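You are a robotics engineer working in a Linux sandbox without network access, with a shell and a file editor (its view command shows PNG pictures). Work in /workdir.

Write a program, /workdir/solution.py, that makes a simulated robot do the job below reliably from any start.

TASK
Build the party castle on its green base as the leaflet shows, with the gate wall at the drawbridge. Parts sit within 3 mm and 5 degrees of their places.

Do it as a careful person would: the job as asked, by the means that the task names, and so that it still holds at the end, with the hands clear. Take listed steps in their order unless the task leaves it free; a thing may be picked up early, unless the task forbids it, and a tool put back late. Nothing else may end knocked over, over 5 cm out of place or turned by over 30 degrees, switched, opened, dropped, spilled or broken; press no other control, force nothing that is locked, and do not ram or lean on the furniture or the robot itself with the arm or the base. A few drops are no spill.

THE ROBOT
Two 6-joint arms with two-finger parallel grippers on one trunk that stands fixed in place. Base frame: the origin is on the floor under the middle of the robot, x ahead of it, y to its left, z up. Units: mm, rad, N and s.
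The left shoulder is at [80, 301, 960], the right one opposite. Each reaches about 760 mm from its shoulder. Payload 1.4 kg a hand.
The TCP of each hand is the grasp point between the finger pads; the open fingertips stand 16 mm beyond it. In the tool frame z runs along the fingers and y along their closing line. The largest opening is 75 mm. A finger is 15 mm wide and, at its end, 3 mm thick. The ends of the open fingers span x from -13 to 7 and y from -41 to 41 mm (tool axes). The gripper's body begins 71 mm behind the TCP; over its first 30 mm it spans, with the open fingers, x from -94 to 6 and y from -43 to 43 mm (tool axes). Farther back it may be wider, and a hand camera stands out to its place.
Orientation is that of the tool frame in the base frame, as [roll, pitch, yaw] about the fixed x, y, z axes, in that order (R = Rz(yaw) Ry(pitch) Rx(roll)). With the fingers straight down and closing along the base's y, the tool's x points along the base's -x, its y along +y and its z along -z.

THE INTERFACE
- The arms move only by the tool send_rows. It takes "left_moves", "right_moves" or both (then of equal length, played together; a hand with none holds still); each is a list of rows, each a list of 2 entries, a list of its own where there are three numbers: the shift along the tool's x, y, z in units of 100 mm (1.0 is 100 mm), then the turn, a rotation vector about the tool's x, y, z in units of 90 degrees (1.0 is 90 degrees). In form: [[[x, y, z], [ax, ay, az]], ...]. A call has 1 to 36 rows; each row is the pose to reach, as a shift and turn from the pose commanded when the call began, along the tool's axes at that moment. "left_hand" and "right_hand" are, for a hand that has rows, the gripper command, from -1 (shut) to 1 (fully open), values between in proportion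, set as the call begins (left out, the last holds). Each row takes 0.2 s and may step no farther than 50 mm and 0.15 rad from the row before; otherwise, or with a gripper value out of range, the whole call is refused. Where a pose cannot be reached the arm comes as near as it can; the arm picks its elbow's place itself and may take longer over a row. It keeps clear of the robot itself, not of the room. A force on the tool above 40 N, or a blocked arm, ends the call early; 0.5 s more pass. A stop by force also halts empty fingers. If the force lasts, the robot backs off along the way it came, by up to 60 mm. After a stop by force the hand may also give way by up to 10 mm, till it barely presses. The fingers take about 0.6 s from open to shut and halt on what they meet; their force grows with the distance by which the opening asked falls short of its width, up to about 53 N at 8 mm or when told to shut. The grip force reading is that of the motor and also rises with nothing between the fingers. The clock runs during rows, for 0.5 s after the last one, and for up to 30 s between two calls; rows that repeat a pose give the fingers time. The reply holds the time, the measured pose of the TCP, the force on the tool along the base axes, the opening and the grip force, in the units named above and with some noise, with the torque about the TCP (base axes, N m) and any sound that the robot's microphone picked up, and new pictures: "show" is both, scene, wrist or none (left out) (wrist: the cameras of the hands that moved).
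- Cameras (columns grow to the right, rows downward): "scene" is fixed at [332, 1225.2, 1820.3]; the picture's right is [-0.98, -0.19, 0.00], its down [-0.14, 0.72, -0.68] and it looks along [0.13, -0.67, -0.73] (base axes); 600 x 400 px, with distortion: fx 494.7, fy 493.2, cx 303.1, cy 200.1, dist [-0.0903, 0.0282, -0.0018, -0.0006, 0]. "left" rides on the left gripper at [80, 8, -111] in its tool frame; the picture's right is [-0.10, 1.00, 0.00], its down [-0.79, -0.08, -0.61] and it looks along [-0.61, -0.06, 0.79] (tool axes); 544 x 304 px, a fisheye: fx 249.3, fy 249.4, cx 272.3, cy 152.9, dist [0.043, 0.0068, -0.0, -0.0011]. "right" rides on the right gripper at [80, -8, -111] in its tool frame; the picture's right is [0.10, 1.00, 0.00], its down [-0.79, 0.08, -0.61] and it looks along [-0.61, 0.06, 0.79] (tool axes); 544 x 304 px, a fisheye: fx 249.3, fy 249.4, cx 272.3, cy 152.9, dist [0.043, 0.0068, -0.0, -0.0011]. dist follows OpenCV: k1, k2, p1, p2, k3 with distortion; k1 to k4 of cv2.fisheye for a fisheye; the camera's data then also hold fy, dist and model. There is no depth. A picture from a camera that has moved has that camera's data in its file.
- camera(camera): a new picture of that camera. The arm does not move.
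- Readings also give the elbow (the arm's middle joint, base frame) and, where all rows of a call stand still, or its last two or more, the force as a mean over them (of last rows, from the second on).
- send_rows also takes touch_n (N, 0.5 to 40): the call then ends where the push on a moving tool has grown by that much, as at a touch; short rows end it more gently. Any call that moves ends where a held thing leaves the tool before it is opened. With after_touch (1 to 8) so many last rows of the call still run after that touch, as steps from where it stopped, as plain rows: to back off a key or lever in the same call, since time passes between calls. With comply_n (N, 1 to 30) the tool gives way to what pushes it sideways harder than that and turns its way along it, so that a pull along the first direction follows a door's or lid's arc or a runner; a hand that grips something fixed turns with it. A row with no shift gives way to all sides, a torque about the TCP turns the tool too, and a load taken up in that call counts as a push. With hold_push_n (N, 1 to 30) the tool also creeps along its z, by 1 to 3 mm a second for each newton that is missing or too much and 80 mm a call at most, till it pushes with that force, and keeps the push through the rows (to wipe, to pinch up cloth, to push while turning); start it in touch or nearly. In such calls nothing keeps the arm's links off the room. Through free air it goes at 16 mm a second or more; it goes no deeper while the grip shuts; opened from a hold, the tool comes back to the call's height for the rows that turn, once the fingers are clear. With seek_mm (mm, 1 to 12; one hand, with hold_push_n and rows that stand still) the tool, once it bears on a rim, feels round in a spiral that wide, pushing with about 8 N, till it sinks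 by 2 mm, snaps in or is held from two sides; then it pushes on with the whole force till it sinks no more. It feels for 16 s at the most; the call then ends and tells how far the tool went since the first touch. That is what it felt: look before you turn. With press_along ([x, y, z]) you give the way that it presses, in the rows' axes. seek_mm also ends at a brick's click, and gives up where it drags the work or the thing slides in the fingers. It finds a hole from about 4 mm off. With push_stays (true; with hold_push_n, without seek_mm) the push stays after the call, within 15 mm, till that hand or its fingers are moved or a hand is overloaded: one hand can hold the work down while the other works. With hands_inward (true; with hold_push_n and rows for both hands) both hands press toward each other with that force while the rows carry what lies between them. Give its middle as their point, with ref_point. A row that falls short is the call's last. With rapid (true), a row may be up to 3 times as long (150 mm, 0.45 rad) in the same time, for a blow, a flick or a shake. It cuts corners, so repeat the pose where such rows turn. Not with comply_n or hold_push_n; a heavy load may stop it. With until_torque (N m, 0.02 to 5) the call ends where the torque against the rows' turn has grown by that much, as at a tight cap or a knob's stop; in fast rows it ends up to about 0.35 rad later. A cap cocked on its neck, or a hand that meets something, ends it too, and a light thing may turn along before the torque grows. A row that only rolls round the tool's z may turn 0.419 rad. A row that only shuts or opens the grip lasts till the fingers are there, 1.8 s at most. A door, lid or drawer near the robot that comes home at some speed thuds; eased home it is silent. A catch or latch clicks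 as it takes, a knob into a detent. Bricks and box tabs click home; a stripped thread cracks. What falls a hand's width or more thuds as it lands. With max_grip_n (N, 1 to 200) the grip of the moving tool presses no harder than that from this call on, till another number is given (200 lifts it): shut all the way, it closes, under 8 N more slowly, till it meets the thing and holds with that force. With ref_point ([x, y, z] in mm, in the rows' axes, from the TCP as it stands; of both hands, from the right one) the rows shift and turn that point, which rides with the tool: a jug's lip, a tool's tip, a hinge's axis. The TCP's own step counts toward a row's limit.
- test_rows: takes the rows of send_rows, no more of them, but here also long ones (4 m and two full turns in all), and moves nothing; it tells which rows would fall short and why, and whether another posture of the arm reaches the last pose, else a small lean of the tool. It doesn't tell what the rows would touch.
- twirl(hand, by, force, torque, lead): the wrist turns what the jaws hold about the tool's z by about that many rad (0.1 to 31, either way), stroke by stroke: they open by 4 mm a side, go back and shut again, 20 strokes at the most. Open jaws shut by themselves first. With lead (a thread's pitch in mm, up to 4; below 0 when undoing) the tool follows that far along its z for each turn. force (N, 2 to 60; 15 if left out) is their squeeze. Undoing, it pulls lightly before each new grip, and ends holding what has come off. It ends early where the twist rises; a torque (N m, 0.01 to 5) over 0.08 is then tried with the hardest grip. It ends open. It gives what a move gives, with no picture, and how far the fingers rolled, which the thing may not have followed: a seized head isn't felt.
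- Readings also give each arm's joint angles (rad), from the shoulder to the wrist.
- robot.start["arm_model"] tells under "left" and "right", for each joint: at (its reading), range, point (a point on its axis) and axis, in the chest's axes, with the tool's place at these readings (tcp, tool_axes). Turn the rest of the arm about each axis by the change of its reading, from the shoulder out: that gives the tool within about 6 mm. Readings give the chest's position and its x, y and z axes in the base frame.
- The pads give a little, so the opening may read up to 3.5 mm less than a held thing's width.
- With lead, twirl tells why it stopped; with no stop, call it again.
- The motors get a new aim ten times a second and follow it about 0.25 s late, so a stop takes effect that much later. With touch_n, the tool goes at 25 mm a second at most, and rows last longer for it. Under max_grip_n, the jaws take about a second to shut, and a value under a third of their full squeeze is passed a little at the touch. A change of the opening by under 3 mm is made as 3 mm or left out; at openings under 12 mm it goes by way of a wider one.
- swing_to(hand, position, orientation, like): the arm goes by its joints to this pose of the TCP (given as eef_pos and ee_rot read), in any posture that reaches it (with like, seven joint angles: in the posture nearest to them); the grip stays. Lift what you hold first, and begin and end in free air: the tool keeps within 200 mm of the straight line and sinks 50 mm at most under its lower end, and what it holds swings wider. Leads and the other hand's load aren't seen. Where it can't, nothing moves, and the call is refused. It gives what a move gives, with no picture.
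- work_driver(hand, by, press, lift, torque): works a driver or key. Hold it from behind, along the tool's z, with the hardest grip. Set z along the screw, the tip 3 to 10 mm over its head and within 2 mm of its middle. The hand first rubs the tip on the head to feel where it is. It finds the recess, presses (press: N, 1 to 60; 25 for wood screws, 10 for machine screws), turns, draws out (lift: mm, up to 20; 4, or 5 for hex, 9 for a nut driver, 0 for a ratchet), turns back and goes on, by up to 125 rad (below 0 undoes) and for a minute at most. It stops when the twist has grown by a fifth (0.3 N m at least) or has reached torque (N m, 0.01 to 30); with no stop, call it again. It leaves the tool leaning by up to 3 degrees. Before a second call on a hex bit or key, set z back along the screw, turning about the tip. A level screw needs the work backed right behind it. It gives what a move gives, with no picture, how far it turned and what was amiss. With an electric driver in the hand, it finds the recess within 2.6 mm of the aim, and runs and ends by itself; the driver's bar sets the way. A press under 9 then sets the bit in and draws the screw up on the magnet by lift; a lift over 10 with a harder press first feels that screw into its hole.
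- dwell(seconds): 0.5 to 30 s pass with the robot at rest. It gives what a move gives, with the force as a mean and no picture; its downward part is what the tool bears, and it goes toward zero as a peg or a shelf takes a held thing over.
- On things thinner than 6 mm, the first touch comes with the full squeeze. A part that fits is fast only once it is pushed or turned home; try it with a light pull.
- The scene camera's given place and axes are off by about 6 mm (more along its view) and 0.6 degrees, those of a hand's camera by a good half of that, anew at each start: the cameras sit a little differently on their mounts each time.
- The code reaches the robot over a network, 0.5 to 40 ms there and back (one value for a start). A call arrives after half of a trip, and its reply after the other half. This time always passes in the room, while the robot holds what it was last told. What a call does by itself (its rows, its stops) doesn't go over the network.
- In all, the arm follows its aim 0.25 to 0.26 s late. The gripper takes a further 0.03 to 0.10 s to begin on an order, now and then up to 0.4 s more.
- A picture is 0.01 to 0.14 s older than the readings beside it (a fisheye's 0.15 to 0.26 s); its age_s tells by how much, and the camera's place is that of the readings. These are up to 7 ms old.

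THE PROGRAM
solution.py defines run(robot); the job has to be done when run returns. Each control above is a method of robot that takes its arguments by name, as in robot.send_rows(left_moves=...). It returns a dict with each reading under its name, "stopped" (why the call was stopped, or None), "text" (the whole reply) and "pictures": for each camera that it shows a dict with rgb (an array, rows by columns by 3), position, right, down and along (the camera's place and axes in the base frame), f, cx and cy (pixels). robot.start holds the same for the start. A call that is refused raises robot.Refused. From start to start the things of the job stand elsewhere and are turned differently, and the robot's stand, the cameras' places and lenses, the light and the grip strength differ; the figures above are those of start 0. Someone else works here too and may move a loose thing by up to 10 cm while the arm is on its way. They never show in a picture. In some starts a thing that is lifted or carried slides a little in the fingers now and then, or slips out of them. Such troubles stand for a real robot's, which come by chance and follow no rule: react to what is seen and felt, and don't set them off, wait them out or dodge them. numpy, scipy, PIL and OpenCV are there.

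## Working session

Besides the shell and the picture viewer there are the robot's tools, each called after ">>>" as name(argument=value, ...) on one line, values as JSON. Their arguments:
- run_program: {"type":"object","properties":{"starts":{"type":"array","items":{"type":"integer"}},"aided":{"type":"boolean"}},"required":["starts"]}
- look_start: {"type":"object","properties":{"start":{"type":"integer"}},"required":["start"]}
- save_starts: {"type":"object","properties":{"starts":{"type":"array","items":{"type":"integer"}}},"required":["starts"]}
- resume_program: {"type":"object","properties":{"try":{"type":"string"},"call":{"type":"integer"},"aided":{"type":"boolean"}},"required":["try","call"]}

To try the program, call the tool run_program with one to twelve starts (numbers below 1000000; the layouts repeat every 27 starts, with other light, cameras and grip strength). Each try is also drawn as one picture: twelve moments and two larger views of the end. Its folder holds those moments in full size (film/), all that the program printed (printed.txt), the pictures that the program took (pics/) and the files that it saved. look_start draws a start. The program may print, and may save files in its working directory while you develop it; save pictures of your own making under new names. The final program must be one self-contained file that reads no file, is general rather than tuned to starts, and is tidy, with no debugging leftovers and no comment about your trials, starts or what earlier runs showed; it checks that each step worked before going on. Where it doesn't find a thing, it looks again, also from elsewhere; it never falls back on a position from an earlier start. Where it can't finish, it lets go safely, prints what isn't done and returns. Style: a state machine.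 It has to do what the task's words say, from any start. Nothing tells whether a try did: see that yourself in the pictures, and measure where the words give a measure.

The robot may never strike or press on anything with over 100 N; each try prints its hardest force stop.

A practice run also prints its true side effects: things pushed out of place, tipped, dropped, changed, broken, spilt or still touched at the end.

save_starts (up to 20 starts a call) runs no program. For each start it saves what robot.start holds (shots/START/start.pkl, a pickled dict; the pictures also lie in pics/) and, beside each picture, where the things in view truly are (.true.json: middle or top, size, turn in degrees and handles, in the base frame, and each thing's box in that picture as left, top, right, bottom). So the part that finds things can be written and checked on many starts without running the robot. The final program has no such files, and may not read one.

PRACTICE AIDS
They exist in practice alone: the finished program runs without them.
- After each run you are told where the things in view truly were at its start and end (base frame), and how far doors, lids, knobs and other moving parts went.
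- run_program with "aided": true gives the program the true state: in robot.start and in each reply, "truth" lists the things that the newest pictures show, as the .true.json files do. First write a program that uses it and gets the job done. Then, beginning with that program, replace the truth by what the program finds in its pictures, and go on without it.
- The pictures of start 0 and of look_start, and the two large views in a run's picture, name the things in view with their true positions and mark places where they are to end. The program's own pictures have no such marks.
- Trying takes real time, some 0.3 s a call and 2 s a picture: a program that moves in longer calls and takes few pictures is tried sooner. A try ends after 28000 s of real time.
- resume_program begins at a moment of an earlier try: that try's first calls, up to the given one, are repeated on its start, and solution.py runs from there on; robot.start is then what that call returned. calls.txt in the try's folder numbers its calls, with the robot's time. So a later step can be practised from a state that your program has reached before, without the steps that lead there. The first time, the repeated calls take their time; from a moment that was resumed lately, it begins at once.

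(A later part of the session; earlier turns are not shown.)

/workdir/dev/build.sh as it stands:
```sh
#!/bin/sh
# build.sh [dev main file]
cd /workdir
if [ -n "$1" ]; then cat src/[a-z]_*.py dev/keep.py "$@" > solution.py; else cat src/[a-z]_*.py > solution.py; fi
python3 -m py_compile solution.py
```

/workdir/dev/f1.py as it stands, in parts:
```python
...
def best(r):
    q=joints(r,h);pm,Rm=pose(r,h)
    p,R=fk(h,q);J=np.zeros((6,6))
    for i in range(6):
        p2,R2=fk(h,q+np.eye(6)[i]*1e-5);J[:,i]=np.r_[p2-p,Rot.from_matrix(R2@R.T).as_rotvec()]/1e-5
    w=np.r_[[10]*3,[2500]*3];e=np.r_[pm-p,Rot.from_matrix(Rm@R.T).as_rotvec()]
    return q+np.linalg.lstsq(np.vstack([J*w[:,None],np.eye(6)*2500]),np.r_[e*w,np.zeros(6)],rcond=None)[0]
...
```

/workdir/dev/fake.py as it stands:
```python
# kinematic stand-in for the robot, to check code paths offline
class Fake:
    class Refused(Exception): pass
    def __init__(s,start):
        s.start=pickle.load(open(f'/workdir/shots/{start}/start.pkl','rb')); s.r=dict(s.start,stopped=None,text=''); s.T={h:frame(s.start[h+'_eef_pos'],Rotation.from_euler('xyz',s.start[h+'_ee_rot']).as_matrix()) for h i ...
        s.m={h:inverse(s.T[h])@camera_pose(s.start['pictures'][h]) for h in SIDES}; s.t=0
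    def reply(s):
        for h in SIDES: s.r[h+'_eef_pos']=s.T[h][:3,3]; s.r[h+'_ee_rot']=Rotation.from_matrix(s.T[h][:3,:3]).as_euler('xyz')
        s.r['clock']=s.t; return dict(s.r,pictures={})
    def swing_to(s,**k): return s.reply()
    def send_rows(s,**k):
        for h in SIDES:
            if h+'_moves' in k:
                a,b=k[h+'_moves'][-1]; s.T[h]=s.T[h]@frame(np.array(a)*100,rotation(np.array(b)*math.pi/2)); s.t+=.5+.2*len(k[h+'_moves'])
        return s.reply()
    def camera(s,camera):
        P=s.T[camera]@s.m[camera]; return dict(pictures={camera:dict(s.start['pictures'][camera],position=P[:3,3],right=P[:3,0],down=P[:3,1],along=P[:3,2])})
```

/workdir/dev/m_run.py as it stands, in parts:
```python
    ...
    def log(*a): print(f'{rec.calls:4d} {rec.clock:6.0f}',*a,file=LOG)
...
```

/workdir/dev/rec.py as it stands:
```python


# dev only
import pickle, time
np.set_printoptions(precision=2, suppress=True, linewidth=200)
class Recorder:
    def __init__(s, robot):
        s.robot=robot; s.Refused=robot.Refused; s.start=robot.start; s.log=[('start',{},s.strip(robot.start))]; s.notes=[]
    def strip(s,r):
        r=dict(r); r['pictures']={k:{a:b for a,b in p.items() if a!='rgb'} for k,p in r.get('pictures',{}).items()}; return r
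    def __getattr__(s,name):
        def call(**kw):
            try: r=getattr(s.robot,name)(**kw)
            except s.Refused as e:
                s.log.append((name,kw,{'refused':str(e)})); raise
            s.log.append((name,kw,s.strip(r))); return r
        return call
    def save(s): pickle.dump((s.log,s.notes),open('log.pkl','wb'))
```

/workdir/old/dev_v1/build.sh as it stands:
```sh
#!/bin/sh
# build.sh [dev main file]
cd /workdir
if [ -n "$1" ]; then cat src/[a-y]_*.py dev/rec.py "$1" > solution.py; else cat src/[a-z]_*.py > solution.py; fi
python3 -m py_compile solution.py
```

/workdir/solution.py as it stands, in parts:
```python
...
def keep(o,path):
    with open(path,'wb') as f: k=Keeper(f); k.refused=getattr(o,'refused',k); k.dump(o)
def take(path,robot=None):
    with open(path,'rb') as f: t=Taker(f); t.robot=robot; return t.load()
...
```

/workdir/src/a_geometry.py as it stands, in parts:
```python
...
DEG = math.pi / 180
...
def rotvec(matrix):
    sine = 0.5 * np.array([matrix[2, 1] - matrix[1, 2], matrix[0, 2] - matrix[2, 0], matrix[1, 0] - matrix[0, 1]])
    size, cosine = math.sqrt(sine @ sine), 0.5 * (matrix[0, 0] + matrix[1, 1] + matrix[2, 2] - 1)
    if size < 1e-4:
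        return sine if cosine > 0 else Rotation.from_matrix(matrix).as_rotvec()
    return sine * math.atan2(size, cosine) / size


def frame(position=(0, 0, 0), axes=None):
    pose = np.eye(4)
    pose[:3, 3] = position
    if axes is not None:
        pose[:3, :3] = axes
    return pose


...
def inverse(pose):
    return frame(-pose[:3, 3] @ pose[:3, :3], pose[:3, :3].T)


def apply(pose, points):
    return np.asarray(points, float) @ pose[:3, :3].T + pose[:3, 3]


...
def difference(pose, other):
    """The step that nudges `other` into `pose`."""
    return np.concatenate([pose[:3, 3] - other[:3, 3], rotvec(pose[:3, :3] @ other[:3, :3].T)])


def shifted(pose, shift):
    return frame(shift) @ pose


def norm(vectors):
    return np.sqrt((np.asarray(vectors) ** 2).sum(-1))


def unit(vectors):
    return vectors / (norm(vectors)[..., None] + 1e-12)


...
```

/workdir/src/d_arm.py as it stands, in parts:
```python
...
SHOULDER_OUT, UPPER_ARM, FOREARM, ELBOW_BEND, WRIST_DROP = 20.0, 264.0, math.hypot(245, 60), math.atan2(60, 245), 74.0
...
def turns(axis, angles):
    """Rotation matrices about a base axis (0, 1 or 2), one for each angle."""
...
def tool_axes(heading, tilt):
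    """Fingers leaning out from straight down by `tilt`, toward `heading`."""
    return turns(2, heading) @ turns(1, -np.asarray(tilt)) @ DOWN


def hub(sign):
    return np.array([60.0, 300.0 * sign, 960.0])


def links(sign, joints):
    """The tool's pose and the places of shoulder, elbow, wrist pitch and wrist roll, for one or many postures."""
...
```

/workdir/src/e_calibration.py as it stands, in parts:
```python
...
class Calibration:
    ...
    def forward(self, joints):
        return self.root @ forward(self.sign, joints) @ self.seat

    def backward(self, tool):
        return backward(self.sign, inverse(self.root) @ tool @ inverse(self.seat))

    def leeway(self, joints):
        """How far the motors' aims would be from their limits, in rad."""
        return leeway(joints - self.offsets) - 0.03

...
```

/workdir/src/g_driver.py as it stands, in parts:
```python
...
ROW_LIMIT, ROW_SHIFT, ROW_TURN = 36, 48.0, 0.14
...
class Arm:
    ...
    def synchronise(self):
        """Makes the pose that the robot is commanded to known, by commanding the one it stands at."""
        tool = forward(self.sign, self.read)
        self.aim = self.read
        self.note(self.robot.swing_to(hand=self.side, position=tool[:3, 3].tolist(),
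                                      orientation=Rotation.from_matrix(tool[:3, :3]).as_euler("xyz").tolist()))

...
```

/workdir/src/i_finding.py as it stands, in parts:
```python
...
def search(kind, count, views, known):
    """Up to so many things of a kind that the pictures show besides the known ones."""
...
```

```bash
cd /workdir && cat dev/env.py; sed -n 1,40p dev/sim.py; cat dev/t28.py; ls dev | tr '\n' ' '
```

```text
import glob,json
for _f in sorted(glob.glob('/workdir/src/[a-z]_*.py'))+['/workdir/dev/keep.py']: exec(compile(open(_f).read(),_f,'exec'),globals())
KIND={'castle base':'base','castle tower':'tower','castle wall':'wall','gate wall':'gate','castle flag':'flag'}
def truth(start):
    T={}
    for c in ['scene','left','right']:
        for t in json.load(open(f'/workdir/shots/{start%27}/pics/000_{c}.true.json'))['things']: T[(t['name'],tuple(t['centre']))]=t
    for t in T.values(): t['kind']=KIND.get(t['name']) or ('blue roof' if t['centre'][1]>0 else 'purple roof')
    return sorted(T.values(),key=lambda t:(t['kind'],t['centre'][0]))
# offline layouts from the truth files
exec(open('/workdir/dev/env.py').read()); exec(open('/workdir/dev/fake.py').read())
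def layout(s):
    w=Workshop(Recorder(Fake(s))); T=truth(s); w.parts=[]; w.fences=[]
    for a in w.arms: a.read=a.aim=a.parked.copy()
    for t in T:
        k=t['kind']; P=standing(*t['centre'],t['yaw']*DEG)
        if k=='tower' and t['tilt']>30: P=P@turn(Y,t['tilt']*DEG*LYING.get((s,int(t['centre'][0])),1))
        b=Thing(k,P@frame(-SHAPES[k].centre))
        if k=='base': w.base=b
        else: w.parts.append(b)
    g=[b for b in w.parts if b.kind=='gate'][0]; f=[b for b in w.parts if b.kind=='flag'][0]
    flat=lambda P:standing(*P[:2,3],730,yaw_of(P))
    w.fixtures=[Thing('rack',flat(g.pose@inverse(RACK_PLACES[1]))),Thing('stand',flat(f.pose@inverse(STAND_PLACES[0])))]
    w.parts.append(Thing('flag',w.fixtures[1].pose@STAND_PLACES[3]))
    x=max(f.pose[0,3]+320,max(b.corners[:,0].max() for b in w.parts if b.kind=='tower' and b.centre[1]<620)+(5 if s!=26 else -25))
    w.fixtures.append(Thing('leaflet',standing(x,f.pose[1,3]+120,730)))
    for b in w.parts:
        if 'roof' in b.kind: b.pose[2,3]=739 if b.pose[2,3]>731 else 730
    return w
LYING={}
exec(open('/workdir/dev/sim.py').read())
for s in eval(sys.argv[1]):
    w=layout(s); t=time.time(); out=[]; loose=list(w.parts)
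    for step in STEPS:
        slots=list(step)
        while slots:
            B=w.obstacles(); kinds={x.kind for x in slots}
            P={p:pick_options(w.arms,w.obstacles([p]),p,LIFT) for p in loose if p.kind in kinds}
            D={sl:put_options(w.arms,B,sl.kind,slot_ways(w.base,sl)) for sl in slots}
            W={sl:put_options(w.arms,B+[Thing(o.kind,w.base.pose@o.pose) for o in slots if o is not sl],sl.kind,slot_ways(w.base,sl)) for sl in slots}
            cost=lambda a,b:min(cheapest(a,b)[0],30+min(a.costs.min(),40)+min(b.costs.min(),40))
            pairs=[(sl,p) for sl in slots for p in P if p.kind==sl.kind]
            sl,p=ranked_jobs({k:cost(P[k[1]],D[k[0]]) for k in pairs},{k:cost(P[k[1]],W[k[0]]) for k in pairs})[0]
            c,take=cheapest(P[p],D[sl])
            tag=sl.kind[0].upper() if sl.kind!='gate' else 'G'
            f=lambda O:''.join('LR'[i] for i in range(2) if np.isfinite(O.costs[i].min())) or '-'
            if np.isfinite(c):
                k=[k for k,v in P[p].details.items() if v is take][0]; e=difference(inverse(w.base.pose@sl.pose)@D[sl].details[k].pose,np.eye(4)); Q=D[sl].details[k].pose
                tw=wrap(yaw_of(Q)-yaw_of(w.base.pose@sl.pose))/DEG if sl.kind=='flag' else 0
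                out.append(f"{tag}{take.arm.side[0].upper()}{c:.0f}"+(f"s{take.skew/DEG:.0f}" if take.skew else '')+(f"d{e[2]:.0f}" if e[2]>1 else '')+(f"l{lean_of(Q)/DEG:.0f}" if lean_of(Q)>.01 else '')+(f"t{tw:.0f}" if abs(tw)>1 else ''))
            else: out.append(f'{tag}[{f(P[p])}>{f(D[sl])}]')
            loose.remove(p); slots.remove(sl); p.pose=w.base.pose@sl.pose
    print(s,' '.join(o for o in out if len(o)>3),'%.0fs'%(time.time()-t),flush=True)
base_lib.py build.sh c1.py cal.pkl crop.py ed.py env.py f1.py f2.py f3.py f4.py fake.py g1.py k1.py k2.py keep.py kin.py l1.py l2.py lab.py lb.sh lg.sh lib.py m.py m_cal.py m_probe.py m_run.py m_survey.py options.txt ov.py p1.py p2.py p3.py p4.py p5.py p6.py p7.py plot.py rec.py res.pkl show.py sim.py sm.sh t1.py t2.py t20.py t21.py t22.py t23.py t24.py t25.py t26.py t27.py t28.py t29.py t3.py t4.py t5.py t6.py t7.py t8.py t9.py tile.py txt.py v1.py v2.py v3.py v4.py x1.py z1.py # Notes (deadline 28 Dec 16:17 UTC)
```

```bash
cd /workdir && cat > dev/t30.py <<'EOF'
exec(open('/workdir/dev/env.py').read())
import re
def segd(a,b,c,d):
    s=np.linspace(0,1,41)[:,None]; P=a+s*(b-a); Q=c+s*(d-c); return norm(P[:,None]-Q).min()
def segs(sign,q):
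    T,p=links(sign,q); f=T[:3,2]
    return {'up':(p[0],p[1]),'fore':(p[1],p[2]),'wr':(p[2],p[3]),'hand':(p[3],p[3]+f*166.3),'tcp':(p[3],T[:3,3]),'cam':(apply(T,(80,8*sign,-111)),)*2}
for f in sorted(glob.glob('runs/026*/reach_*.pkl')):
    sign,a0,aims,other,text=take(f)
    row=int(re.search(r'row (\d+)',text).group(1))
    rows,last=[],a0
    for aim in aims:
        step=difference(forward(sign,aim),forward(sign,last)); count=math.ceil(max(1.0,1.04*norm(step[:3])/ROW_SHIFT,1.04*norm(step[3:])/ROW_TURN))
        rows+=[last+(aim-last)*(k+1)/count for k in range(count)]; last=aim
    print(f[5:],text[-75:],len(rows))
    for k in (row-2,row-1):
        q=rows[k] if k>=0 else a0
        A,B=segs(sign,q),segs(-sign,other)
        D=sorted((round(segd(*A[i],*B[j])),i,j) for i in A for j in B)
        print('  ',k+1,D[:6])
EOF
python3 dev/t30.py
```

```text
026_start13/reach_198.pkl  (row 12: the arm would meet the other arm; short by 14.0 mm and 0.122 rad) 22
   11 [(145, 'hand', 'fore'), (145, 'hand', 'wr'), (145, 'tcp', 'fore'), (145, 'tcp', 'wr'), (145, 'wr', 'fore'), (145, 'wr', 'wr')]
   12 [(136, 'hand', 'fore'), (136, 'hand', 'hand'), (136, 'hand', 'wr'), (137, 'tcp', 'fore'), (137, 'tcp', 'wr'), (137, 'wr', 'fore')]
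026_start16/reach_601.pkl  5 (row 5: the arm would meet the other arm; short by 5.0 mm and 0.017 rad) 12
   4 [(155, 'tcp', 'hand'), (159, 'tcp', 'tcp'), (159, 'tcp', 'wr'), (161, 'hand', 'fore'), (161, 'hand', 'wr'), (161, 'tcp', 'fore')]
   5 [(132, 'tcp', 'hand'), (133, 'hand', 'fore'), (133, 'hand', 'hand'), (133, 'hand', 'wr'), (133, 'tcp', 'fore'), (133, 'tcp', 'wr')]
026_start16/reach_603.pkl 1 (row 1: the arm would meet the other arm; short by 15.0 mm and 0.017 rad) 6
   0 [(133, 'fore', 'hand'), (133, 'fore', 'tcp'), (133, 'fore', 'wr'), (133, 'hand', 'hand'), (133, 'wr', 'hand'), (133, 'wr', 'tcp')]
   1 [(131, 'hand', 'hand'), (134, 'hand', 'tcp'), (136, 'tcp', 'hand'), (136, 'wr', 'hand'), (137, 'tcp', 'tcp'), (137, 'wr', 'tcp')]
026_start16/reach_605.pkl 1 (row 1: the arm would meet the other arm; short by 19.0 mm and 0.017 rad) 6
   0 [(134, 'hand', 'hand'), (136, 'fore', 'hand'), (136, 'fore', 'tcp'), (136, 'fore', 'wr'), (136, 'hand', 'tcp'), (136, 'tcp', 'hand')]
   1 [(131, 'hand', 'hand'), (134, 'hand', 'tcp'), (136, 'tcp', 'hand'), (136, 'wr', 'hand'), (137, 'tcp', 'tcp'), (137, 'wr', 'tcp')]
026_start16/reach_607.pkl 1 (row 1: the arm would meet the other arm; short by 18.0 mm and 0.017 rad) 6
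   0 [(135, 'hand', 'hand'), (136, 'fore', 'hand'), (136, 'fore', 'tcp'), (136, 'fore', 'wr'), (136, 'tcp', 'hand'), (136, 'wr', 'hand')]
   1 [(132, 'hand', 'hand'), (135, 'hand', 'tcp'), (136, 'tcp', 'hand'), (136, 'wr', 'hand'), (137, 'tcp', 'tcp'), (137, 'wr', 'tcp')]
026_start24/reach_344.pkl  5 (row 5: the arm would meet the other arm; short by 14.0 mm and 0.07 rad) 15
   4 [(148, 'hand', 'fore'), (148, 'hand', 'wr'), (148, 'tcp', 'fore'), (148, 'tcp', 'wr'), (148, 'wr', 'fore'), (148, 'wr', 'wr')]
   5 [(131, 'hand', 'hand'), (133, 'hand', 'fore'), (133, 'hand', 'wr'), (133, 'tcp', 'fore'), (133, 'tcp', 'wr'), (133, 'wr', 'fore')]
026_start3/reach_457.pkl ow 1 (row 1: the arm would meet the other arm; short by 6.0 mm and 0.0 rad) 13
   0 [(112, 'hand', 'hand'), (124, 'tcp', 'hand'), (129, 'hand', 'tcp'), (133, 'tcp', 'tcp'), (154, 'wr', 'hand'), (168, 'wr', 'tcp')]
   1 [(113, 'hand', 'hand'), (125, 'tcp', 'hand'), (128, 'hand', 'tcp'), (133, 'tcp', 'tcp'), (152, 'wr', 'hand'), (166, 'wr', 'tcp')]
```

```bash
cd /workdir && cat > dev/x_keep.py <<'EOF'


def experiment(b):
    import re
    rng=np.random.default_rng(int(b.arms[0].read[0]*1e6)%100000); out=[]; rob=b.arms[0].robot
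    for a in b.arms: a.synchronise()
    def segd(a,b_,c,d):
        s=np.linspace(0,1,15)[:,None]; return norm((a+s*(b_-a))[:,None]-(c+s*(d-c))).min()
    def gap(q,r):
        S=[]
        for sign,j in((1,q),(-1,r)):
            T,p=links(sign,j); S.append([(p[1],p[2]),(p[2],p[3]),(p[3],p[3]+T[:3,2]*166)])
        return min(segd(*x,*y) for x in S[0] for y in S[1])
    def rand(sign):
        while 1:
            P=np.array([rng.uniform(280,560),rng.uniform(-120,120)+sign*40,rng.uniform(800,1100)]); h=math.atan2(*(P-hub(sign))[1::-1])
            T=frame(P,tool_axes(h+rng.uniform(-1.3,1.3),rng.uniform(-20,80)*DEG)@turns(0,rng.uniform(-.4,.4))); q=backward(sign,T)
            if leeway(q)>.15: return T,q
    while len(out)<160:
        (A,q),(B,r)=rand(1),rand(-1)
        if not 185<gap(q,r)<230: continue
        k=rng.integers(2); M,O=(A,B) if k==0 else (B,A); sg=1-2*k
        d=unit(apply(O,(-44,0,-rng.uniform(0,220)))-apply(M,(-44,0,-rng.uniform(0,220))))
        P=np.array([shifted(M,d*4.5*i) for i in range(35)]); Q=backward(sg,P)
        if leeway(Q).min()<.05: continue
        if (gap(Q[-1],r) if k==0 else gap(q,Q[-1]))>95: continue
        seqs=[P,np.array([O]*35)][::sg]
        mv={a.side+'_moves':[[(s[:3,3]/100).tolist(),(rotvec(s[:3,:3])/(math.pi/2)).tolist()] for s in inverse(forward(a.sign,a.aim))@S] for a,S in zip(b.arms,seqs)}
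        try: t=rob.test_rows(**mv)['text']
        except rob.Refused as e: t='REF '+str(e)
        out.append((seqs,t)); log(t[:400].replace('\n',' | ')) if len(out)<6 else 0
    keep(out,'keepclear.pkl')
EOF
cat > dev/options.txt <<'EOF'
parts=99 troubles=5 views=1
EOF
dev/build.sh dev/x_keep.py dev/m_run.py
```

```text
(no output)
```

>>> run_program(starts=[0,2])

```text
start 0: the program ran to its end; ended at 7 s after 162 calls; force stops 0; side effects: none; picture: runs/027_start0/film.png
truly, at the start (base frame, mm): castle base middle [500.0, 100.0, 739.0], turned -90.0 degrees; castle tower middle [474.0, 573.0, 785.0], turned 91.0 degrees; castle wall middle [511.0, -155.0, 770.0], turned -90.0 degrees; tower roof middle [436.0, 648.0, 757.0], turned 170.0 degrees; castle flag middle [387.0, 313.0, 769.0], turned -90.0 degrees; castle tower middle [490.0, 486.0, 794.0], turned 140.0 degrees; castle wall middle [387.0, -155.0, 770.0], turned -90.0 degrees; tower roof middle [402.0, -300.0, 766.0], turned -147.0 degrees; castle flag middle [449.0, 313.0, 769.0], turned -90.0 degrees; castle tower middle [513.0, 633.0, 752.0], turned 13.0 degrees; castle wall middle [573.0, -155.0, 770.0], turned -90.0 degrees; tower roof middle [680.0, -348.0, 757.0], turned -140.0 degrees; castle flag middle [511.0, 313.0, 769.0], turned -90.0 degrees; castle tower middle [604.0, 404.0, 794.0], turned -18.0 degrees; gate wall middle [449.0, -155.0, 778.0], turned -90.0 degrees; tower roof middle [327.0, 205.0, 757.0], turned -148.0 degrees
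truly, at the end (base frame, mm): castle base middle [500.0, 100.0, 739.0], turned -90.0 degrees; castle tower middle [474.0, 573.0, 785.0], turned 91.0 degrees; castle wall middle [511.0, -155.0, 770.0], turned -90.0 degrees; tower roof middle [436.0, 648.0, 757.0], turned 170.0 degrees; castle flag middle [387.0, 313.0, 769.0], turned -90.0 degrees; castle tower middle [490.0, 486.0, 794.0], turned 140.0 degrees; castle wall middle [387.0, -155.0, 770.0], turned -90.0 degrees; tower roof middle [402.0, -300.0, 766.0], turned -147.0 degrees; castle flag middle [449.0, 313.0, 769.0], turned -90.0 degrees; castle tower middle [513.0, 633.0, 752.0], turned 13.0 degrees; castle wall middle [573.0, -155.0, 770.0], turned -90.0 degrees; tower roof middle [680.0, -348.0, 757.0], turned -140.0 degrees; castle flag middle [511.0, 313.0, 769.0], turned -90.0 degrees; castle tower middle [604.0, 404.0, 794.0], turned -18.0 degrees; gate wall middle [449.0, -155.0, 778.0], turned -90.0 degrees; tower roof middle [327.0, 205.0, 757.0], turned -148.0 degrees
0 placed

start 2: the program ran to its end; ended at 6 s after 162 calls; force stops 0; side effects: none; picture: runs/027_start2/film.png
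truly, at the start (base frame, mm): castle base middle [379.0, 66.0, 739.0], turned -167.0 degrees; castle tower middle [398.0, 470.0, 794.0], turned 98.0 degrees; castle wall middle [412.0, -201.0, 770.0], turned -87.0 degrees; tower roof middle [260.0, 456.0, 766.0], turned 92.0 degrees; castle flag middle [287.0, 263.0, 769.0], turned -90.0 degrees; castle tower middle [447.0, 370.0, 794.0], turned -128.0 degrees; castle wall middle [288.0, -208.0, 770.0], turned -87.0 degrees; tower roof middle [224.0, -200.0, 763.0], turned 97.0 degrees; castle flag middle [349.0, 263.0, 769.0], turned -90.0 degrees; castle tower middle [568.0, 514.0, 785.0], turned 75.0 degrees; castle wall middle [474.0, -198.0, 770.0], turned -87.0 degrees; tower roof middle [329.0, -354.0, 766.0], turned 102.0 degrees; castle flag middle [411.0, 263.0, 769.0], turned -90.0 degrees; castle tower middle [326.0, 553.0, 785.0], turned -63.0 degrees; gate wall middle [350.0, -205.0, 778.0], turned -87.0 degrees; tower roof middle [226.0, 262.0, 763.0], turned -55.0 degrees
truly, at the end (base frame, mm): castle base middle [379.0, 66.0, 739.0], turned -167.0 degrees; castle tower middle [398.0, 470.0, 794.0], turned 98.0 degrees; castle wall middle [412.0, -201.0, 770.0], turned -87.0 degrees; tower roof middle [260.0, 456.0, 766.0], turned 92.0 degrees; castle flag middle [287.0, 263.0, 769.0], turned -90.0 degrees; castle tower middle [447.0, 370.0, 794.0], turned -128.0 degrees; castle wall middle [288.0, -208.0, 770.0], turned -87.0 degrees; tower roof middle [224.0, -200.0, 763.0], turned 97.0 degrees; castle flag middle [349.0, 263.0, 769.0], turned -90.0 degrees; castle tower middle [568.0, 514.0, 785.0], turned 75.0 degrees; castle wall middle [474.0, -198.0, 770.0], turned -87.0 degrees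; tower roof middle [329.0, -354.0, 766.0], turned 102.0 degrees; castle flag middle [411.0, 263.0, 769.0], turned -90.0 degrees; castle tower middle [326.0, 553.0, 785.0], turned -63.0 degrees; gate wall middle [350.0, -205.0, 778.0], turned -87.0 degrees; tower roof middle [226.0, 262.0, 763.0], turned -55.0 degrees
0 placed
```

```bash
cd /workdir && head -5 runs/027_start0/log.txt | cut -c1-450; cat > dev/t31.py <<'EOF'
exec(open('/workdir/dev/env.py').read())
import re,collections
D=take('runs/027_start0/keepclear.pkl')+take('runs/027_start2/keepclear.pkl')
print(collections.Counter(re.sub(r'[\d.]+','#',t)[:150] for _,t in D).most_common(8))
EOF
python3 dev/t31.py
```

```text
   3      2 every row is in reach
   4      2 right hand would fall short: row 30, 31, 32, 33, 34, 35 (row 30: the arm would meet the other arm; short by 7.0 mm and 0.0 rad; another posture of the arm reaches the last pose)
   5      2 every row is in reach
   6      2 every row is in reach
   7      2 right hand would fall short: row 1, 2, 3, 4, 5, 6, 29, 30, 31, 32, 33, 34, 35 (row 1: the arm would meet the robot's body; short by 34.0 mm and 0.157 rad; another posture of the arm reaches the last pose)
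[('every row is in reach', 164), ('right hand would fall short: row #, #, #, #, #, # (row #: the arm would meet the other arm; short by # mm and # rad; another posture of the arm reache', 8), ('left hand would fall short: row #, #, #, #, #, #, #, #, #, # (row #: the arm would meet the other arm; short by # mm and # rad; another posture of the', 7), ('left hand would fall short: row #, #, #, #, #, #, #, #, # (row #: the arm would meet the other arm; short by # mm and # rad; another posture of the ar', 7), ('right hand would fall short: row #, #, #, #, # (row #: the arm would meet the other arm; short by # mm and # rad; another posture of the arm reaches t', 6), ('left hand would fall short: row #, #, # (row #: the arm would meet the other arm; short by # mm and # rad; another posture of the arm reaches the last', 6), ('right hand would fall short: row #, #, #, #, #, #, #, #, #, # (row #: the arm would meet the other arm; short by # mm and # rad; another posture of th', 5), ('left hand would fall short: row #, #, #, #, #, #, # (row #: the arm would meet the other arm; short by # mm and # rad; another posture of the arm reac', 5)]
```

```bash
cd /workdir && cat > dev/t31.py <<'EOF'
exec(open('/workdir/dev/env.py').read())
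import re,collections
from scipy.optimize import least_squares
D=take('runs/027_start0/keepclear.pkl')+take('runs/027_start2/keepclear.pkl')
S=[]
for seqs,t in D:
    Q=[backward(sg,s) for sg,s in zip((1,-1),seqs)]
    if 'every' in t: S.append((Q[0][-1],Q[1][-1],1)); continue
    m=re.findall(r'row (\d+): the arm would meet the (\w+)',t)
    if len(m)>=1 and all(x[1]=='other' for x in m):
        k=min(int(x[0]) for x in m)-1
        if k>0: S.append(((Q[0][k]+Q[0][k-1])/2,(Q[1][k]+Q[1][k-1])/2,0))
L=np.array([s[0] for s in S]);R=np.array([s[1] for s in S]);ok=np.array([s[2] for s in S]); print(len(S),ok.sum())
def pts(sign,q,p):
    T,P=links(sign,q); s=np.linspace(0,1,25)[None,:,None]; f=T[:,:3,2]; x=T[:,:3,0]; roll=P[:,3]
    seg=lambda a,b:a[:,None]+s*(b-a)[:,None]
    return [seg(P[:,1],P[:,2]),seg(P[:,2],P[:,3]),seg(roll,roll+f*p[0]+x*p[1]),seg(T[:,:3,3]-f*p[2],T[:,:3,3]-f*p[3])]
def dist(p):
    A,B=pts(1,L,p),pts(-1,R,p)
    return np.array([[norm(a[:,:,None]-b[:,None]).min((1,2))-p[4+i]-p[4+j] for j,b in enumerate(B)] for i,a in enumerate(A)]).reshape(16,-1)
def res(p):
    d=dist(p).min(0); return np.where(ok,np.minimum(d,0),d)
for p0 in ([100,0,60,10,65,65,65,20],[150,30,60,10,65,65,55,20]):
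    r=least_squares(res,p0,loss='soft_l1',f_scale=3,diff_step=1e-2); e=res(r.x); print(r.x,np.percentile(e[ok==0],[0,5,25,50,75,95,100]),np.sort(e[ok==1])[:8]); print(collections.Counter(dist(r.x).argmin(0)[ok==0].tolist()))
EOF
python3 dev/t31.py
```

```text
313 164
[73.84  1.01  8.37  8.37 76.   65.66 46.19 30.48] [-61.87 -18.08  -5.93   6.04  24.12  56.41  66.8 ] [-58.92 -24.15 -23.22 -20.16 -19.98 -17.16 -16.48 -14.74]
Counter({5: 34, 1: 17, 4: 13, 13: 13, 6: 13, 9: 13, 7: 11, 14: 7, 0: 7, 10: 7, 11: 6, 8: 6, 2: 1, 3: 1})
[80.14  9.76  7.25 67.45 62.78 66.57 48.1  28.75] [-53.36 -16.59  -6.16   4.69  24.92  53.36  70.5 ] [-36.28 -32.09 -26.5  -23.93 -22.93 -22.66 -21.48 -17.96]
Counter({5: 59, 9: 23, 6: 17, 7: 14, 13: 12, 14: 10, 11: 6, 10: 4, 1: 3, 4: 1})
```

```bash
cd /workdir && cat >> dev/t31.py <<'EOF'
EOF
python3 - <<'EOF'
src=open('/workdir/dev/t31.py').read().split('def pts')[0]
exec(src)
names=['fore','wr','hand','fing','cam']
def pts(sign,q):
    T,P=links(sign,q); s=np.linspace(0,1,25)[None,:,None]; f=T[:,:3,2]; roll=P[:,3]
    seg=lambda a,b:a[:,None]+s*(b-a)[:,None]
    cam=T[:,:3,:3]@np.array([80,8*sign,-111])+T[:,:3,3]
    return [seg(P[:,1],P[:,2]),seg(P[:,2],P[:,3]),seg(roll,roll+f*80),seg(T[:,:3,3]-f*70,T[:,:3,3]),seg(cam,cam)]
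A,B=pts(1,L),pts(-1,R)
d=np.array([[norm(a[:,:,None]-b[:,None]).min((1,2)) for b in B] for a in A])
d=np.minimum(d,d.transpose(1,0,2))
for i in range(5):
    for j in range(i+1):
        print(names[i],names[j],'bound',np.sort(d[i,j][ok==0])[:9].round().astype(int),'ok',np.sort(d[i,j][ok==1])[:6].round().astype(int))
EOF
```

```text
313 164
fore fore bound [ 91 116 120 129 130 142 147 148 148] ok [ 93 151 156 159 160 164]
wr fore bound [ 80 115 120 127 127 127 128 129 130] ok [ 93 132 138 141 148 149]
wr wr bound [ 80 104 107 114 115 118 120 120 120] ok [104 123 126 127 128 130]
hand fore bound [ 82 112 117 118 119 121 127 127 127] ok [100 126 128 128 129 132]
hand wr bound [ 81  88  96  98  99 102 102 103 103] ok [ 90  99 102 103 105 107]
hand hand bound [72 74 80 82 84 90 92 93 94] ok [64 76 76 84 85 86]
fing fore bound [ 97 111 112 121 126 127 127 129 132] ok [125 131 131 139 139 139]
fing wr bound [63 76 85 86 86 89 92 94 94] ok [79 86 86 88 93 93]
fing hand bound [51 53 59 63 69 71 73 75 75] ok [39 46 47 48 50 53]
fing fing bound [56 60 61 64 65 69 71 76 79] ok [29 41 44 46 46 50]
cam fore bound [ 63  69  85  95  97 118 122 124 131] ok [120 129 140 141 144 145]
cam wr bound [53 60 63 69 69 80 82 89 91] ok [ 58  90  95 102 106 118]
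cam hand bound [27 46 53 60 60 61 63 65 75] ok [27 29 54 55 68 69]
cam fing bound [13 34 42 47 53 55 63 66 66] ok [12 23 28 45 55 59]
cam cam bound [ 81  92  97  99  99 100 102 116 121] ok [ 72 107 120 130 130 134]
```

```bash
cd /workdir && python3 - <<'EOF'
src=open('/workdir/dev/t31.py').read().split('def pts')[0]
exec(src)
names=['up','fore','wr','hand','fing','cam']
def pts(sign,q):
    T,P=links(sign,q); s=np.linspace(0,1,21)[None,:,None]; f=T[:,:3,2]; roll=P[:,3]
    seg=lambda a,b:a[:,None]+s*(b-a)[:,None]
    cam=T[:,:3,:3]@np.array([80,8*sign,-111])+T[:,:3,3]
    return [seg(P[:,0],P[:,1]),seg(P[:,1],P[:,2]),seg(P[:,2],P[:,3]),seg(roll,roll+f*80),seg(T[:,:3,3]-f*70,T[:,:3,3]),seg(cam,cam)]
A,B=pts(1,L),pts(-1,R)
F=np.array([[norm(a[:,:,None]-b[:,None]).reshape(len(L),-1) for b in B] for a in A]); d=F.min(-1); w=F.argmin(-1)
r=np.array([65,65,65,50,30,25]); e=(d-r[:,None,None]-r[None,:,None]).reshape(36,-1)
for k in np.argsort(-np.where(ok,-99,e.min(0)))[:40:2]:
    o=np.argsort(e[:,k])[:3]
    print(round(e[:,k].min()),[(names[i//6],int(w[i//6,i%6,k]//21),names[i%6],int(w[i//6,i%6,k]%21),round(d[i//6,i%6,k])) for i in o])
EOF
```

```text
313 164
59 [('hand', 20, 'wr', 18, 174), ('fing', 20, 'wr', 20, 163), ('fing', 20, 'hand', 16, 149)]
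55 [('hand', 20, 'fing', 20, 135), ('wr', 20, 'fing', 0, 151), ('wr', 20, 'hand', 20, 174)]
54 [('fing', 20, 'hand', 20, 134), ('hand', 20, 'wr', 20, 173), ('fing', 20, 'fing', 7, 128)]
53 [('wr', 20, 'hand', 20, 168), ('wr', 20, 'fing', 19, 152), ('hand', 18, 'fing', 10, 138)]
47 [('hand', 20, 'wr', 20, 162), ('fing', 6, 'wr', 20, 153), ('hand', 20, 'hand', 0, 162)]
45 [('fing', 20, 'hand', 18, 125), ('fing', 20, 'wr', 20, 143), ('hand', 20, 'wr', 20, 171)]
44 [('hand', 20, 'cam', 0, 119), ('wr', 20, 'hand', 20, 163), ('hand', 20, 'fing', 0, 130)]
42 [('wr', 20, 'fing', 20, 137), ('hand', 9, 'fing', 20, 133), ('wr', 20, 'hand', 20, 169)]
41 [('hand', 16, 'fing', 20, 121), ('wr', 20, 'fing', 20, 137), ('wr', 20, 'hand', 20, 197)]
39 [('fing', 20, 'hand', 20, 119), ('hand', 20, 'wr', 20, 157), ('fing', 20, 'wr', 20, 145)]
39 [('wr', 0, 'wr', 20, 169), ('fore', 20, 'wr', 20, 169), ('wr', 9, 'hand', 18, 161)]
30 [('wr', 20, 'wr', 20, 160), ('hand', 20, 'hand', 20, 137), ('hand', 8, 'wr', 20, 157)]
27 [('hand', 20, 'fing', 20, 107), ('wr', 20, 'hand', 20, 152), ('hand', 7, 'hand', 20, 149)]
26 [('wr', 0, 'hand', 17, 141), ('fore', 20, 'hand', 17, 141), ('fore', 20, 'wr', 20, 157)]
23 [('wr', 6, 'wr', 20, 153), ('fore', 20, 'wr', 19, 155), ('wr', 20, 'hand', 17, 148)]
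22 [('wr', 20, 'hand', 20, 137), ('hand', 0, 'hand', 20, 137), ('hand', 20, 'fing', 20, 121)]
21 [('wr', 20, 'fing', 20, 116), ('hand', 6, 'fing', 20, 113), ('fore', 20, 'fing', 20, 173)]
20 [('hand', 17, 'hand', 20, 120), ('wr', 12, 'wr', 20, 150), ('wr', 20, 'hand', 17, 137)]
19 [('wr', 20, 'wr', 20, 149), ('hand', 20, 'hand', 20, 123), ('hand', 10, 'wr', 20, 144)]
18 [('wr', 20, 'fore', 20, 148), ('wr', 20, 'wr', 0, 148), ('hand', 8, 'wr', 0, 145)]
```

```bash
cd /workdir && cat > dev/t32.py <<'EOF'
exec(open('/workdir/dev/t31.py').read().split('def pts')[0])
from scipy.optimize import minimize
def frames(sign,q):
    T,P=links(sign,q); pitched=turns(2,-sign*q[:,0])@turns(1,q[:,1]+q[:,2]+q[:,3]-math.pi); return T,P,pitched
FA,FB=frames(1,L),frames(-1,R)
NH=5
def balls(F,sign,p):
    T,P,W=F; s=np.linspace(0,1,9)[None,:,None]
    fore=P[:,1,None]+s*(P[:,2]-P[:,1])[:,None]
    h=p[:4*NH].reshape(NH,4); w=p[4*NH:4*NH+8].reshape(2,4)
    m=np.array([1,sign,1])
    c=np.concatenate([fore,(h[:,:3]*m)@T[:,:3,:3].transpose(0,2,1)+T[:,None,:3,3],(w[:,:3]*m)@W.transpose(0,2,1)+P[:,2,None]],1)
    return c,np.concatenate([np.full(9,p[-1]),h[:,3],w[:,3]])
def dist(p):
    (a,r),(b,_)=balls(FA,1,p),balls(FB,-1,p)
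    return (norm(a[:,:,None]-b[:,None])-r[:,None]-r).min((1,2))
def res(p):
    d=dist(p); return np.concatenate([np.where(ok,np.minimum(d,0),d),(p-p0)*.02])
rng=np.random.default_rng(0); best=[]
for k in range(12):
    p0=np.array([0,0,-20,30, -44,40,-90,50, -44,-40,-90,50, -44,0,-160,60, 80,8,-111,30, 0,0,0,60, 0,0,-74,60, 60.])+rng.normal(0,12,29)*(k>0)
    r=least_squares(res,p0,loss='soft_l1',f_scale=3,max_nfev=60); best.append((r.cost,r.x))
for c,x in sorted(best,key=lambda t:t[0])[:3]:
    e=dist(x); print(round(c),x.round().astype(int).tolist(),np.percentile(e[ok==0],[0,5,25,50,75,95,100]).round(),np.sort(e[ok==1])[:6].round())
EOF
python3 dev/t32.py
```

```text
313 164
1459 [20, -51, -11, 18, -88, 58, -71, 17, -87, -55, -60, 12, -50, 1, -156, 32, 72, 7, -117, 16, 8, 2, 5, 50, 66, 9, -69, 42, 26] [-19. -10.  -2.   0.   3.  13.  48.] [-13.  -5.  -5.  -4.  -3.  -3.]
1878 [8, -51, -25, 20, -94, 63, -74, 17, -83, -53, -61, 13, -44, -15, -198, 24, 96, 25, -93, 17, 3, -2, -1, 48, 63, 8, -71, 42, 30] [-21. -11.  -3.   1.   4.  13.  45.] [-17. -14. -11.  -6.  -5.  -4.]
2135 [3, -54, -21, 18, -88, 52, -65, 16, -78, -52, -57, 13, -98, -14, -264, 25, 82, -9, -111, 5, 8, 12, -23, 42, 52, 12, -69, 50, 48] [-40. -13.  -3.   1.   7.  14.  22.] [-20. -13. -13. -12. -10.  -5.]
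```

```bash
cd /workdir && sed -i 's/len(out)<160/len(out)<420/; s/>95: continue/>70: continue/; s/185<gap(q,r)<230/175<gap(q,r)<215/' dev/x_keep.py && sed -i 's/    for a in b.arms: a.synchronise()/    for a in b.arms: a.synchronise()\n    for a in b.arms: a.grip(10,4)/' dev/x_keep.py && dev/build.sh dev/x_keep.py dev/m_run.py
```

```text
(no output)
```

>>> run_program(starts=[0,2])

```text
start 0: the program ran to its end; ended at 20 s after 424 calls; force stops 0; side effects: none; picture: runs/028_start0/film.png
truly, at the start (base frame, mm): castle base middle [500.0, 100.0, 739.0], turned -90.0 degrees; castle tower middle [474.0, 573.0, 785.0], turned 91.0 degrees; castle wall middle [511.0, -155.0, 770.0], turned -90.0 degrees; tower roof middle [436.0, 648.0, 757.0], turned 170.0 degrees; castle flag middle [387.0, 313.0, 769.0], turned -90.0 degrees; castle tower middle [490.0, 486.0, 794.0], turned 140.0 degrees; castle wall middle [387.0, -155.0, 770.0], turned -90.0 degrees; tower roof middle [402.0, -300.0, 766.0], turned -147.0 degrees; castle flag middle [449.0, 313.0, 769.0], turned -90.0 degrees; castle tower middle [513.0, 633.0, 752.0], turned 13.0 degrees; castle wall middle [573.0, -155.0, 770.0], turned -90.0 degrees; tower roof middle [680.0, -348.0, 757.0], turned -140.0 degrees; castle flag middle [511.0, 313.0, 769.0], turned -90.0 degrees; castle tower middle [604.0, 404.0, 794.0], turned -18.0 degrees; gate wall middle [449.0, -155.0, 778.0], turned -90.0 degrees; tower roof middle [327.0, 205.0, 757.0], turned -148.0 degrees
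truly, at the end (base frame, mm): castle base middle [500.0, 100.0, 739.0], turned -90.0 degrees; castle tower middle [474.0, 573.0, 785.0], turned 91.0 degrees; castle wall middle [511.0, -155.0, 770.0], turned -90.0 degrees; tower roof middle [436.0, 648.0, 757.0], turned 170.0 degrees; castle flag middle [387.0, 313.0, 769.0], turned -90.0 degrees; castle tower middle [490.0, 486.0, 794.0], turned 140.0 degrees; castle wall middle [387.0, -155.0, 770.0], turned -90.0 degrees; tower roof middle [402.0, -300.0, 766.0], turned -147.0 degrees; castle flag middle [449.0, 313.0, 769.0], turned -90.0 degrees; castle tower middle [513.0, 633.0, 752.0], turned 13.0 degrees; castle wall middle [573.0, -155.0, 770.0], turned -90.0 degrees; tower roof middle [680.0, -348.0, 757.0], turned -140.0 degrees; castle flag middle [511.0, 313.0, 769.0], turned -90.0 degrees; castle tower middle [604.0, 404.0, 794.0], turned -18.0 degrees; gate wall middle [449.0, -155.0, 778.0], turned -90.0 degrees; tower roof middle [327.0, 205.0, 757.0], turned -148.0 degrees
0 placed

start 2: the program ran to its end; ended at 17 s after 424 calls; force stops 0; side effects: none; picture: runs/028_start2/film.png
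truly, at the start (base frame, mm): castle base middle [379.0, 66.0, 739.0], turned -167.0 degrees; castle tower middle [398.0, 470.0, 794.0], turned 98.0 degrees; castle wall middle [412.0, -201.0, 770.0], turned -87.0 degrees; tower roof middle [260.0, 456.0, 766.0], turned 92.0 degrees; castle flag middle [287.0, 263.0, 769.0], turned -90.0 degrees; castle tower middle [447.0, 370.0, 794.0], turned -128.0 degrees; castle wall middle [288.0, -208.0, 770.0], turned -87.0 degrees; tower roof middle [224.0, -200.0, 763.0], turned 97.0 degrees; castle flag middle [349.0, 263.0, 769.0], turned -90.0 degrees; castle tower middle [568.0, 514.0, 785.0], turned 75.0 degrees; castle wall middle [474.0, -198.0, 770.0], turned -87.0 degrees; tower roof middle [329.0, -354.0, 766.0], turned 102.0 degrees; castle flag middle [411.0, 263.0, 769.0], turned -90.0 degrees; castle tower middle [326.0, 553.0, 785.0], turned -63.0 degrees; gate wall middle [350.0, -205.0, 778.0], turned -87.0 degrees; tower roof middle [226.0, 262.0, 763.0], turned -55.0 degrees
truly, at the end (base frame, mm): castle base middle [379.0, 66.0, 739.0], turned -167.0 degrees; castle tower middle [398.0, 470.0, 794.0], turned 98.0 degrees; castle wall middle [412.0, -201.0, 770.0], turned -87.0 degrees; tower roof middle [260.0, 456.0, 766.0], turned 92.0 degrees; castle flag middle [287.0, 263.0, 769.0], turned -90.0 degrees; castle tower middle [447.0, 370.0, 794.0], turned -128.0 degrees; castle wall middle [288.0, -208.0, 770.0], turned -87.0 degrees; tower roof middle [224.0, -200.0, 763.0], turned 97.0 degrees; castle flag middle [349.0, 263.0, 769.0], turned -90.0 degrees; castle tower middle [568.0, 514.0, 785.0], turned 75.0 degrees; castle wall middle [474.0, -198.0, 770.0], turned -87.0 degrees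; tower roof middle [329.0, -354.0, 766.0], turned 102.0 degrees; castle flag middle [411.0, 263.0, 769.0], turned -90.0 degrees; castle tower middle [326.0, 553.0, 785.0], turned -63.0 degrees; gate wall middle [350.0, -205.0, 778.0], turned -87.0 degrees; tower roof middle [226.0, 262.0, 763.0], turned -55.0 degrees
0 placed
```

```bash
cd /workdir && cat > dev/t32.py <<'EOF'
exec(open('/workdir/dev/t31.py').read().split('def pts')[0].replace('027',sys.argv[1] if 'sys' in dir() else '028'))
def frames(sign,q):
    T,P=links(sign,q); pitched=turns(2,-sign*q[:,0])@turns(1,q[:,1]+q[:,2]+q[:,3]-math.pi); fo=turns(2,-sign*q[:,0])@turns(1,q[:,1]+q[:,2]-ELBOW_BEND); return T,P,pitched,fo
FA,FB=frames(1,L),frames(-1,R)
H0=[(0,0,0,15),(-20,0,-50,25),(-88,58,-71,17),(-88,-58,-71,17),(0,55,-80,17),(0,-55,-80,17),(-44,0,-130,35),(-44,0,-180,35),(76,8,-115,20)]
W0=[(0,0,0,48),(66,0,-70,42),(20,0,-70,40)]
F0=[(0,0,-z,35) for z in (0,50,100,150,200)]
n=np.cumsum([len(H0),len(W0),len(F0)]); p00=np.array(H0+W0+F0,float)
def balls(F,sign):
    T,P,W,O=F; m=np.array([1,sign,1])
    A=np.concatenate([np.repeat((M*m)[:,None],k,1) for M,k in((T[:,:3,:3],len(H0)),(W,len(W0)),(O,len(F0)))],1)
    t=np.concatenate([np.repeat(o[:,None],k,1) for o,k in((T[:,:3,3],len(H0)),(P[:,2],len(W0)),(P[:,2],len(F0)))],1)
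    return A,t
(A,ta),(B,tb)=balls(FA,1),balls(FB,-1); N=len(L); ar=np.arange(N); K=len(p00)
def dist(p,jac=False):
    p=p.reshape(-1,4); a=np.einsum('nkij,kj->nki',A,p[:,:3])+ta; b=np.einsum('nkij,kj->nki',B,p[:,:3])+tb
    D=(norm(a[:,:,None]-b[:,None])-p[:,3,None]-p[:,3]).reshape(N,-1); k=D.argmin(1); i,j=k//K,k%K; d=D[ar,k]
    if not jac: return d,i,j
    u=unit(a[ar,i]-b[ar,j]); J=np.zeros((N,K,4)); J[ar,i,:3]+=np.einsum('ni,nij->nj',u,A[ar,i]); J[ar,j,:3]-=np.einsum('ni,nij->nj',u,B[ar,j]); J[ar,i,3]-=1; J[ar,j,3]-=1
    return J.reshape(N,-1)*((ok==0)|(d<0))[:,None]
res=lambda p:np.concatenate([np.where(ok,np.minimum(dist(p)[0],0),dist(p)[0]),(p-p0)*.05])
jac=lambda p:np.vstack([dist(p,True),.05*np.eye(4*K)])
rng=np.random.default_rng(0); best=[]
for k in range(10):
    p0=p00.ravel()+rng.normal(0,6,4*K)*(k>0)
    r=least_squares(res,p0,jac,loss='soft_l1',f_scale=2,max_nfev=80); best.append((r.cost,r.x))
for c,x in sorted(best,key=lambda t:t[0])[:2]:
    e,i,j=dist(x); print(round(c),np.percentile(e[ok==0],[0,1,5,25,50,75,95,99,100]).round(),np.sort(e[ok==1])[:6].round())
    print([(*p,int(((i==k)|(j==k))[ok==0].sum())) for k,p in enumerate(x.reshape(-1,4).round().astype(int).tolist())])
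EOF
sed -i 's/^exec(open/import sys\nfrom scipy.optimize import least_squares\nexec(open/' dev/t32.py; python3 dev/t32.py 028; python3 dev/t32.py 027
```

```text
810 413
1528 [-13. -10.  -5.  -2.   0.   2.   7.  11.  17.] [-8. -4. -4. -4. -4. -3.]
[(-5, -10, 1, 10, 27), (-45, -35, -40, 1, 30), (-91, 12, -54, 7, 34), (-89, -33, -63, 6, 72), (-3, 90, -90, -11, 0), (0, -34, -66, 4, 32), (-51, -41, -97, 5, 42), (-43, 2, -149, 31, 43), (74, 2, -125, 14, 25), (7, 4, -32, 46, 49), (60, 7, -56, 38, 84), (69, -1, -78, 32, 265), (-3, -16, 7, 34, 35), (-12, -15, -29, 27, 11), (0, -2, -98, 26, 0), (4, -1, -148, 33, 0), (2, -6, -193, 25, 0)]
1860 [-15.  -9.  -7.  -3.   0.   3.   8.  11.  21.] [-4. -4. -4. -3. -3. -2.]
[(-2, -8, 3, 11, 29), (-45, -27, -33, 3, 26), (-87, 18, -53, 8, 36), (-88, -34, -64, 6, 76), (-6, 63, -77, 5, 1), (-9, -35, -74, 6, 42), (-55, -41, -99, 3, 33), (-46, 7, -185, 25, 4), (78, -2, -120, 13, 22), (3, -6, -6, 44, 67), (65, 4, -72, 38, 324), (7, 16, -67, 48, 61), (-6, 2, 5, 32, 0), (-23, 3, -80, 37, 4), (7, -2, -101, 31, 1), (-2, 4, -159, 48, 0), (-8, 6, -207, 42, 0)]
313 164
655 [-13. -11.  -7.  -2.   0.   2.   8.  13.  17.] [-11.  -6.  -5.  -4.  -3.  -1.]
[(-4, -41, 7, 9, 16), (-14, 13, -40, 18, 7), (-87, 49, -62, 13, 11), (-81, -53, -62, 13, 49), (3, 52, -70, 1, 0), (-9, -59, -69, 6, 20), (-46, -7, -136, 20, 5), (-46, -1, -182, 31, 15), (81, 6, -116, 17, 14), (-3, -2, 10, 49, 7), (65, 2, -68, 39, 109), (18, 6, -87, 28, 6), (5, -4, 6, 45, 17), (-1, 9, -46, 37, 0), (-2, 7, -97, 38, 1), (-9, 2, -157, 25, 0), (-2, 2, -192, 37, 0)]
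659 [-15. -13.  -7.  -1.   0.   3.   7.  12.  14.] [-11.  -9.  -7.  -4.  -3.  -2.]
[(-4, -35, 14, 10, 18), (-20, 13, -36, 15, 6), (-92, 54, -61, 10, 12), (-85, -53, -61, 12, 48), (-15, 49, -83, 9, 1), (-10, -64, -61, 6, 20), (-48, -14, -128, 16, 8), (-41, -11, -188, 20, 7), (77, 8, -111, 18, 14), (2, 2, -3, 50, 23), (67, 3, -71, 38, 107), (17, 7, -74, 34, 10), (0, -8, 4, 35, 0), (-7, -12, -47, 36, 1), (-7, 9, -99, 31, 0), (2, 4, -149, 40, 1), (-8, -3, -198, 35, 0)]
```

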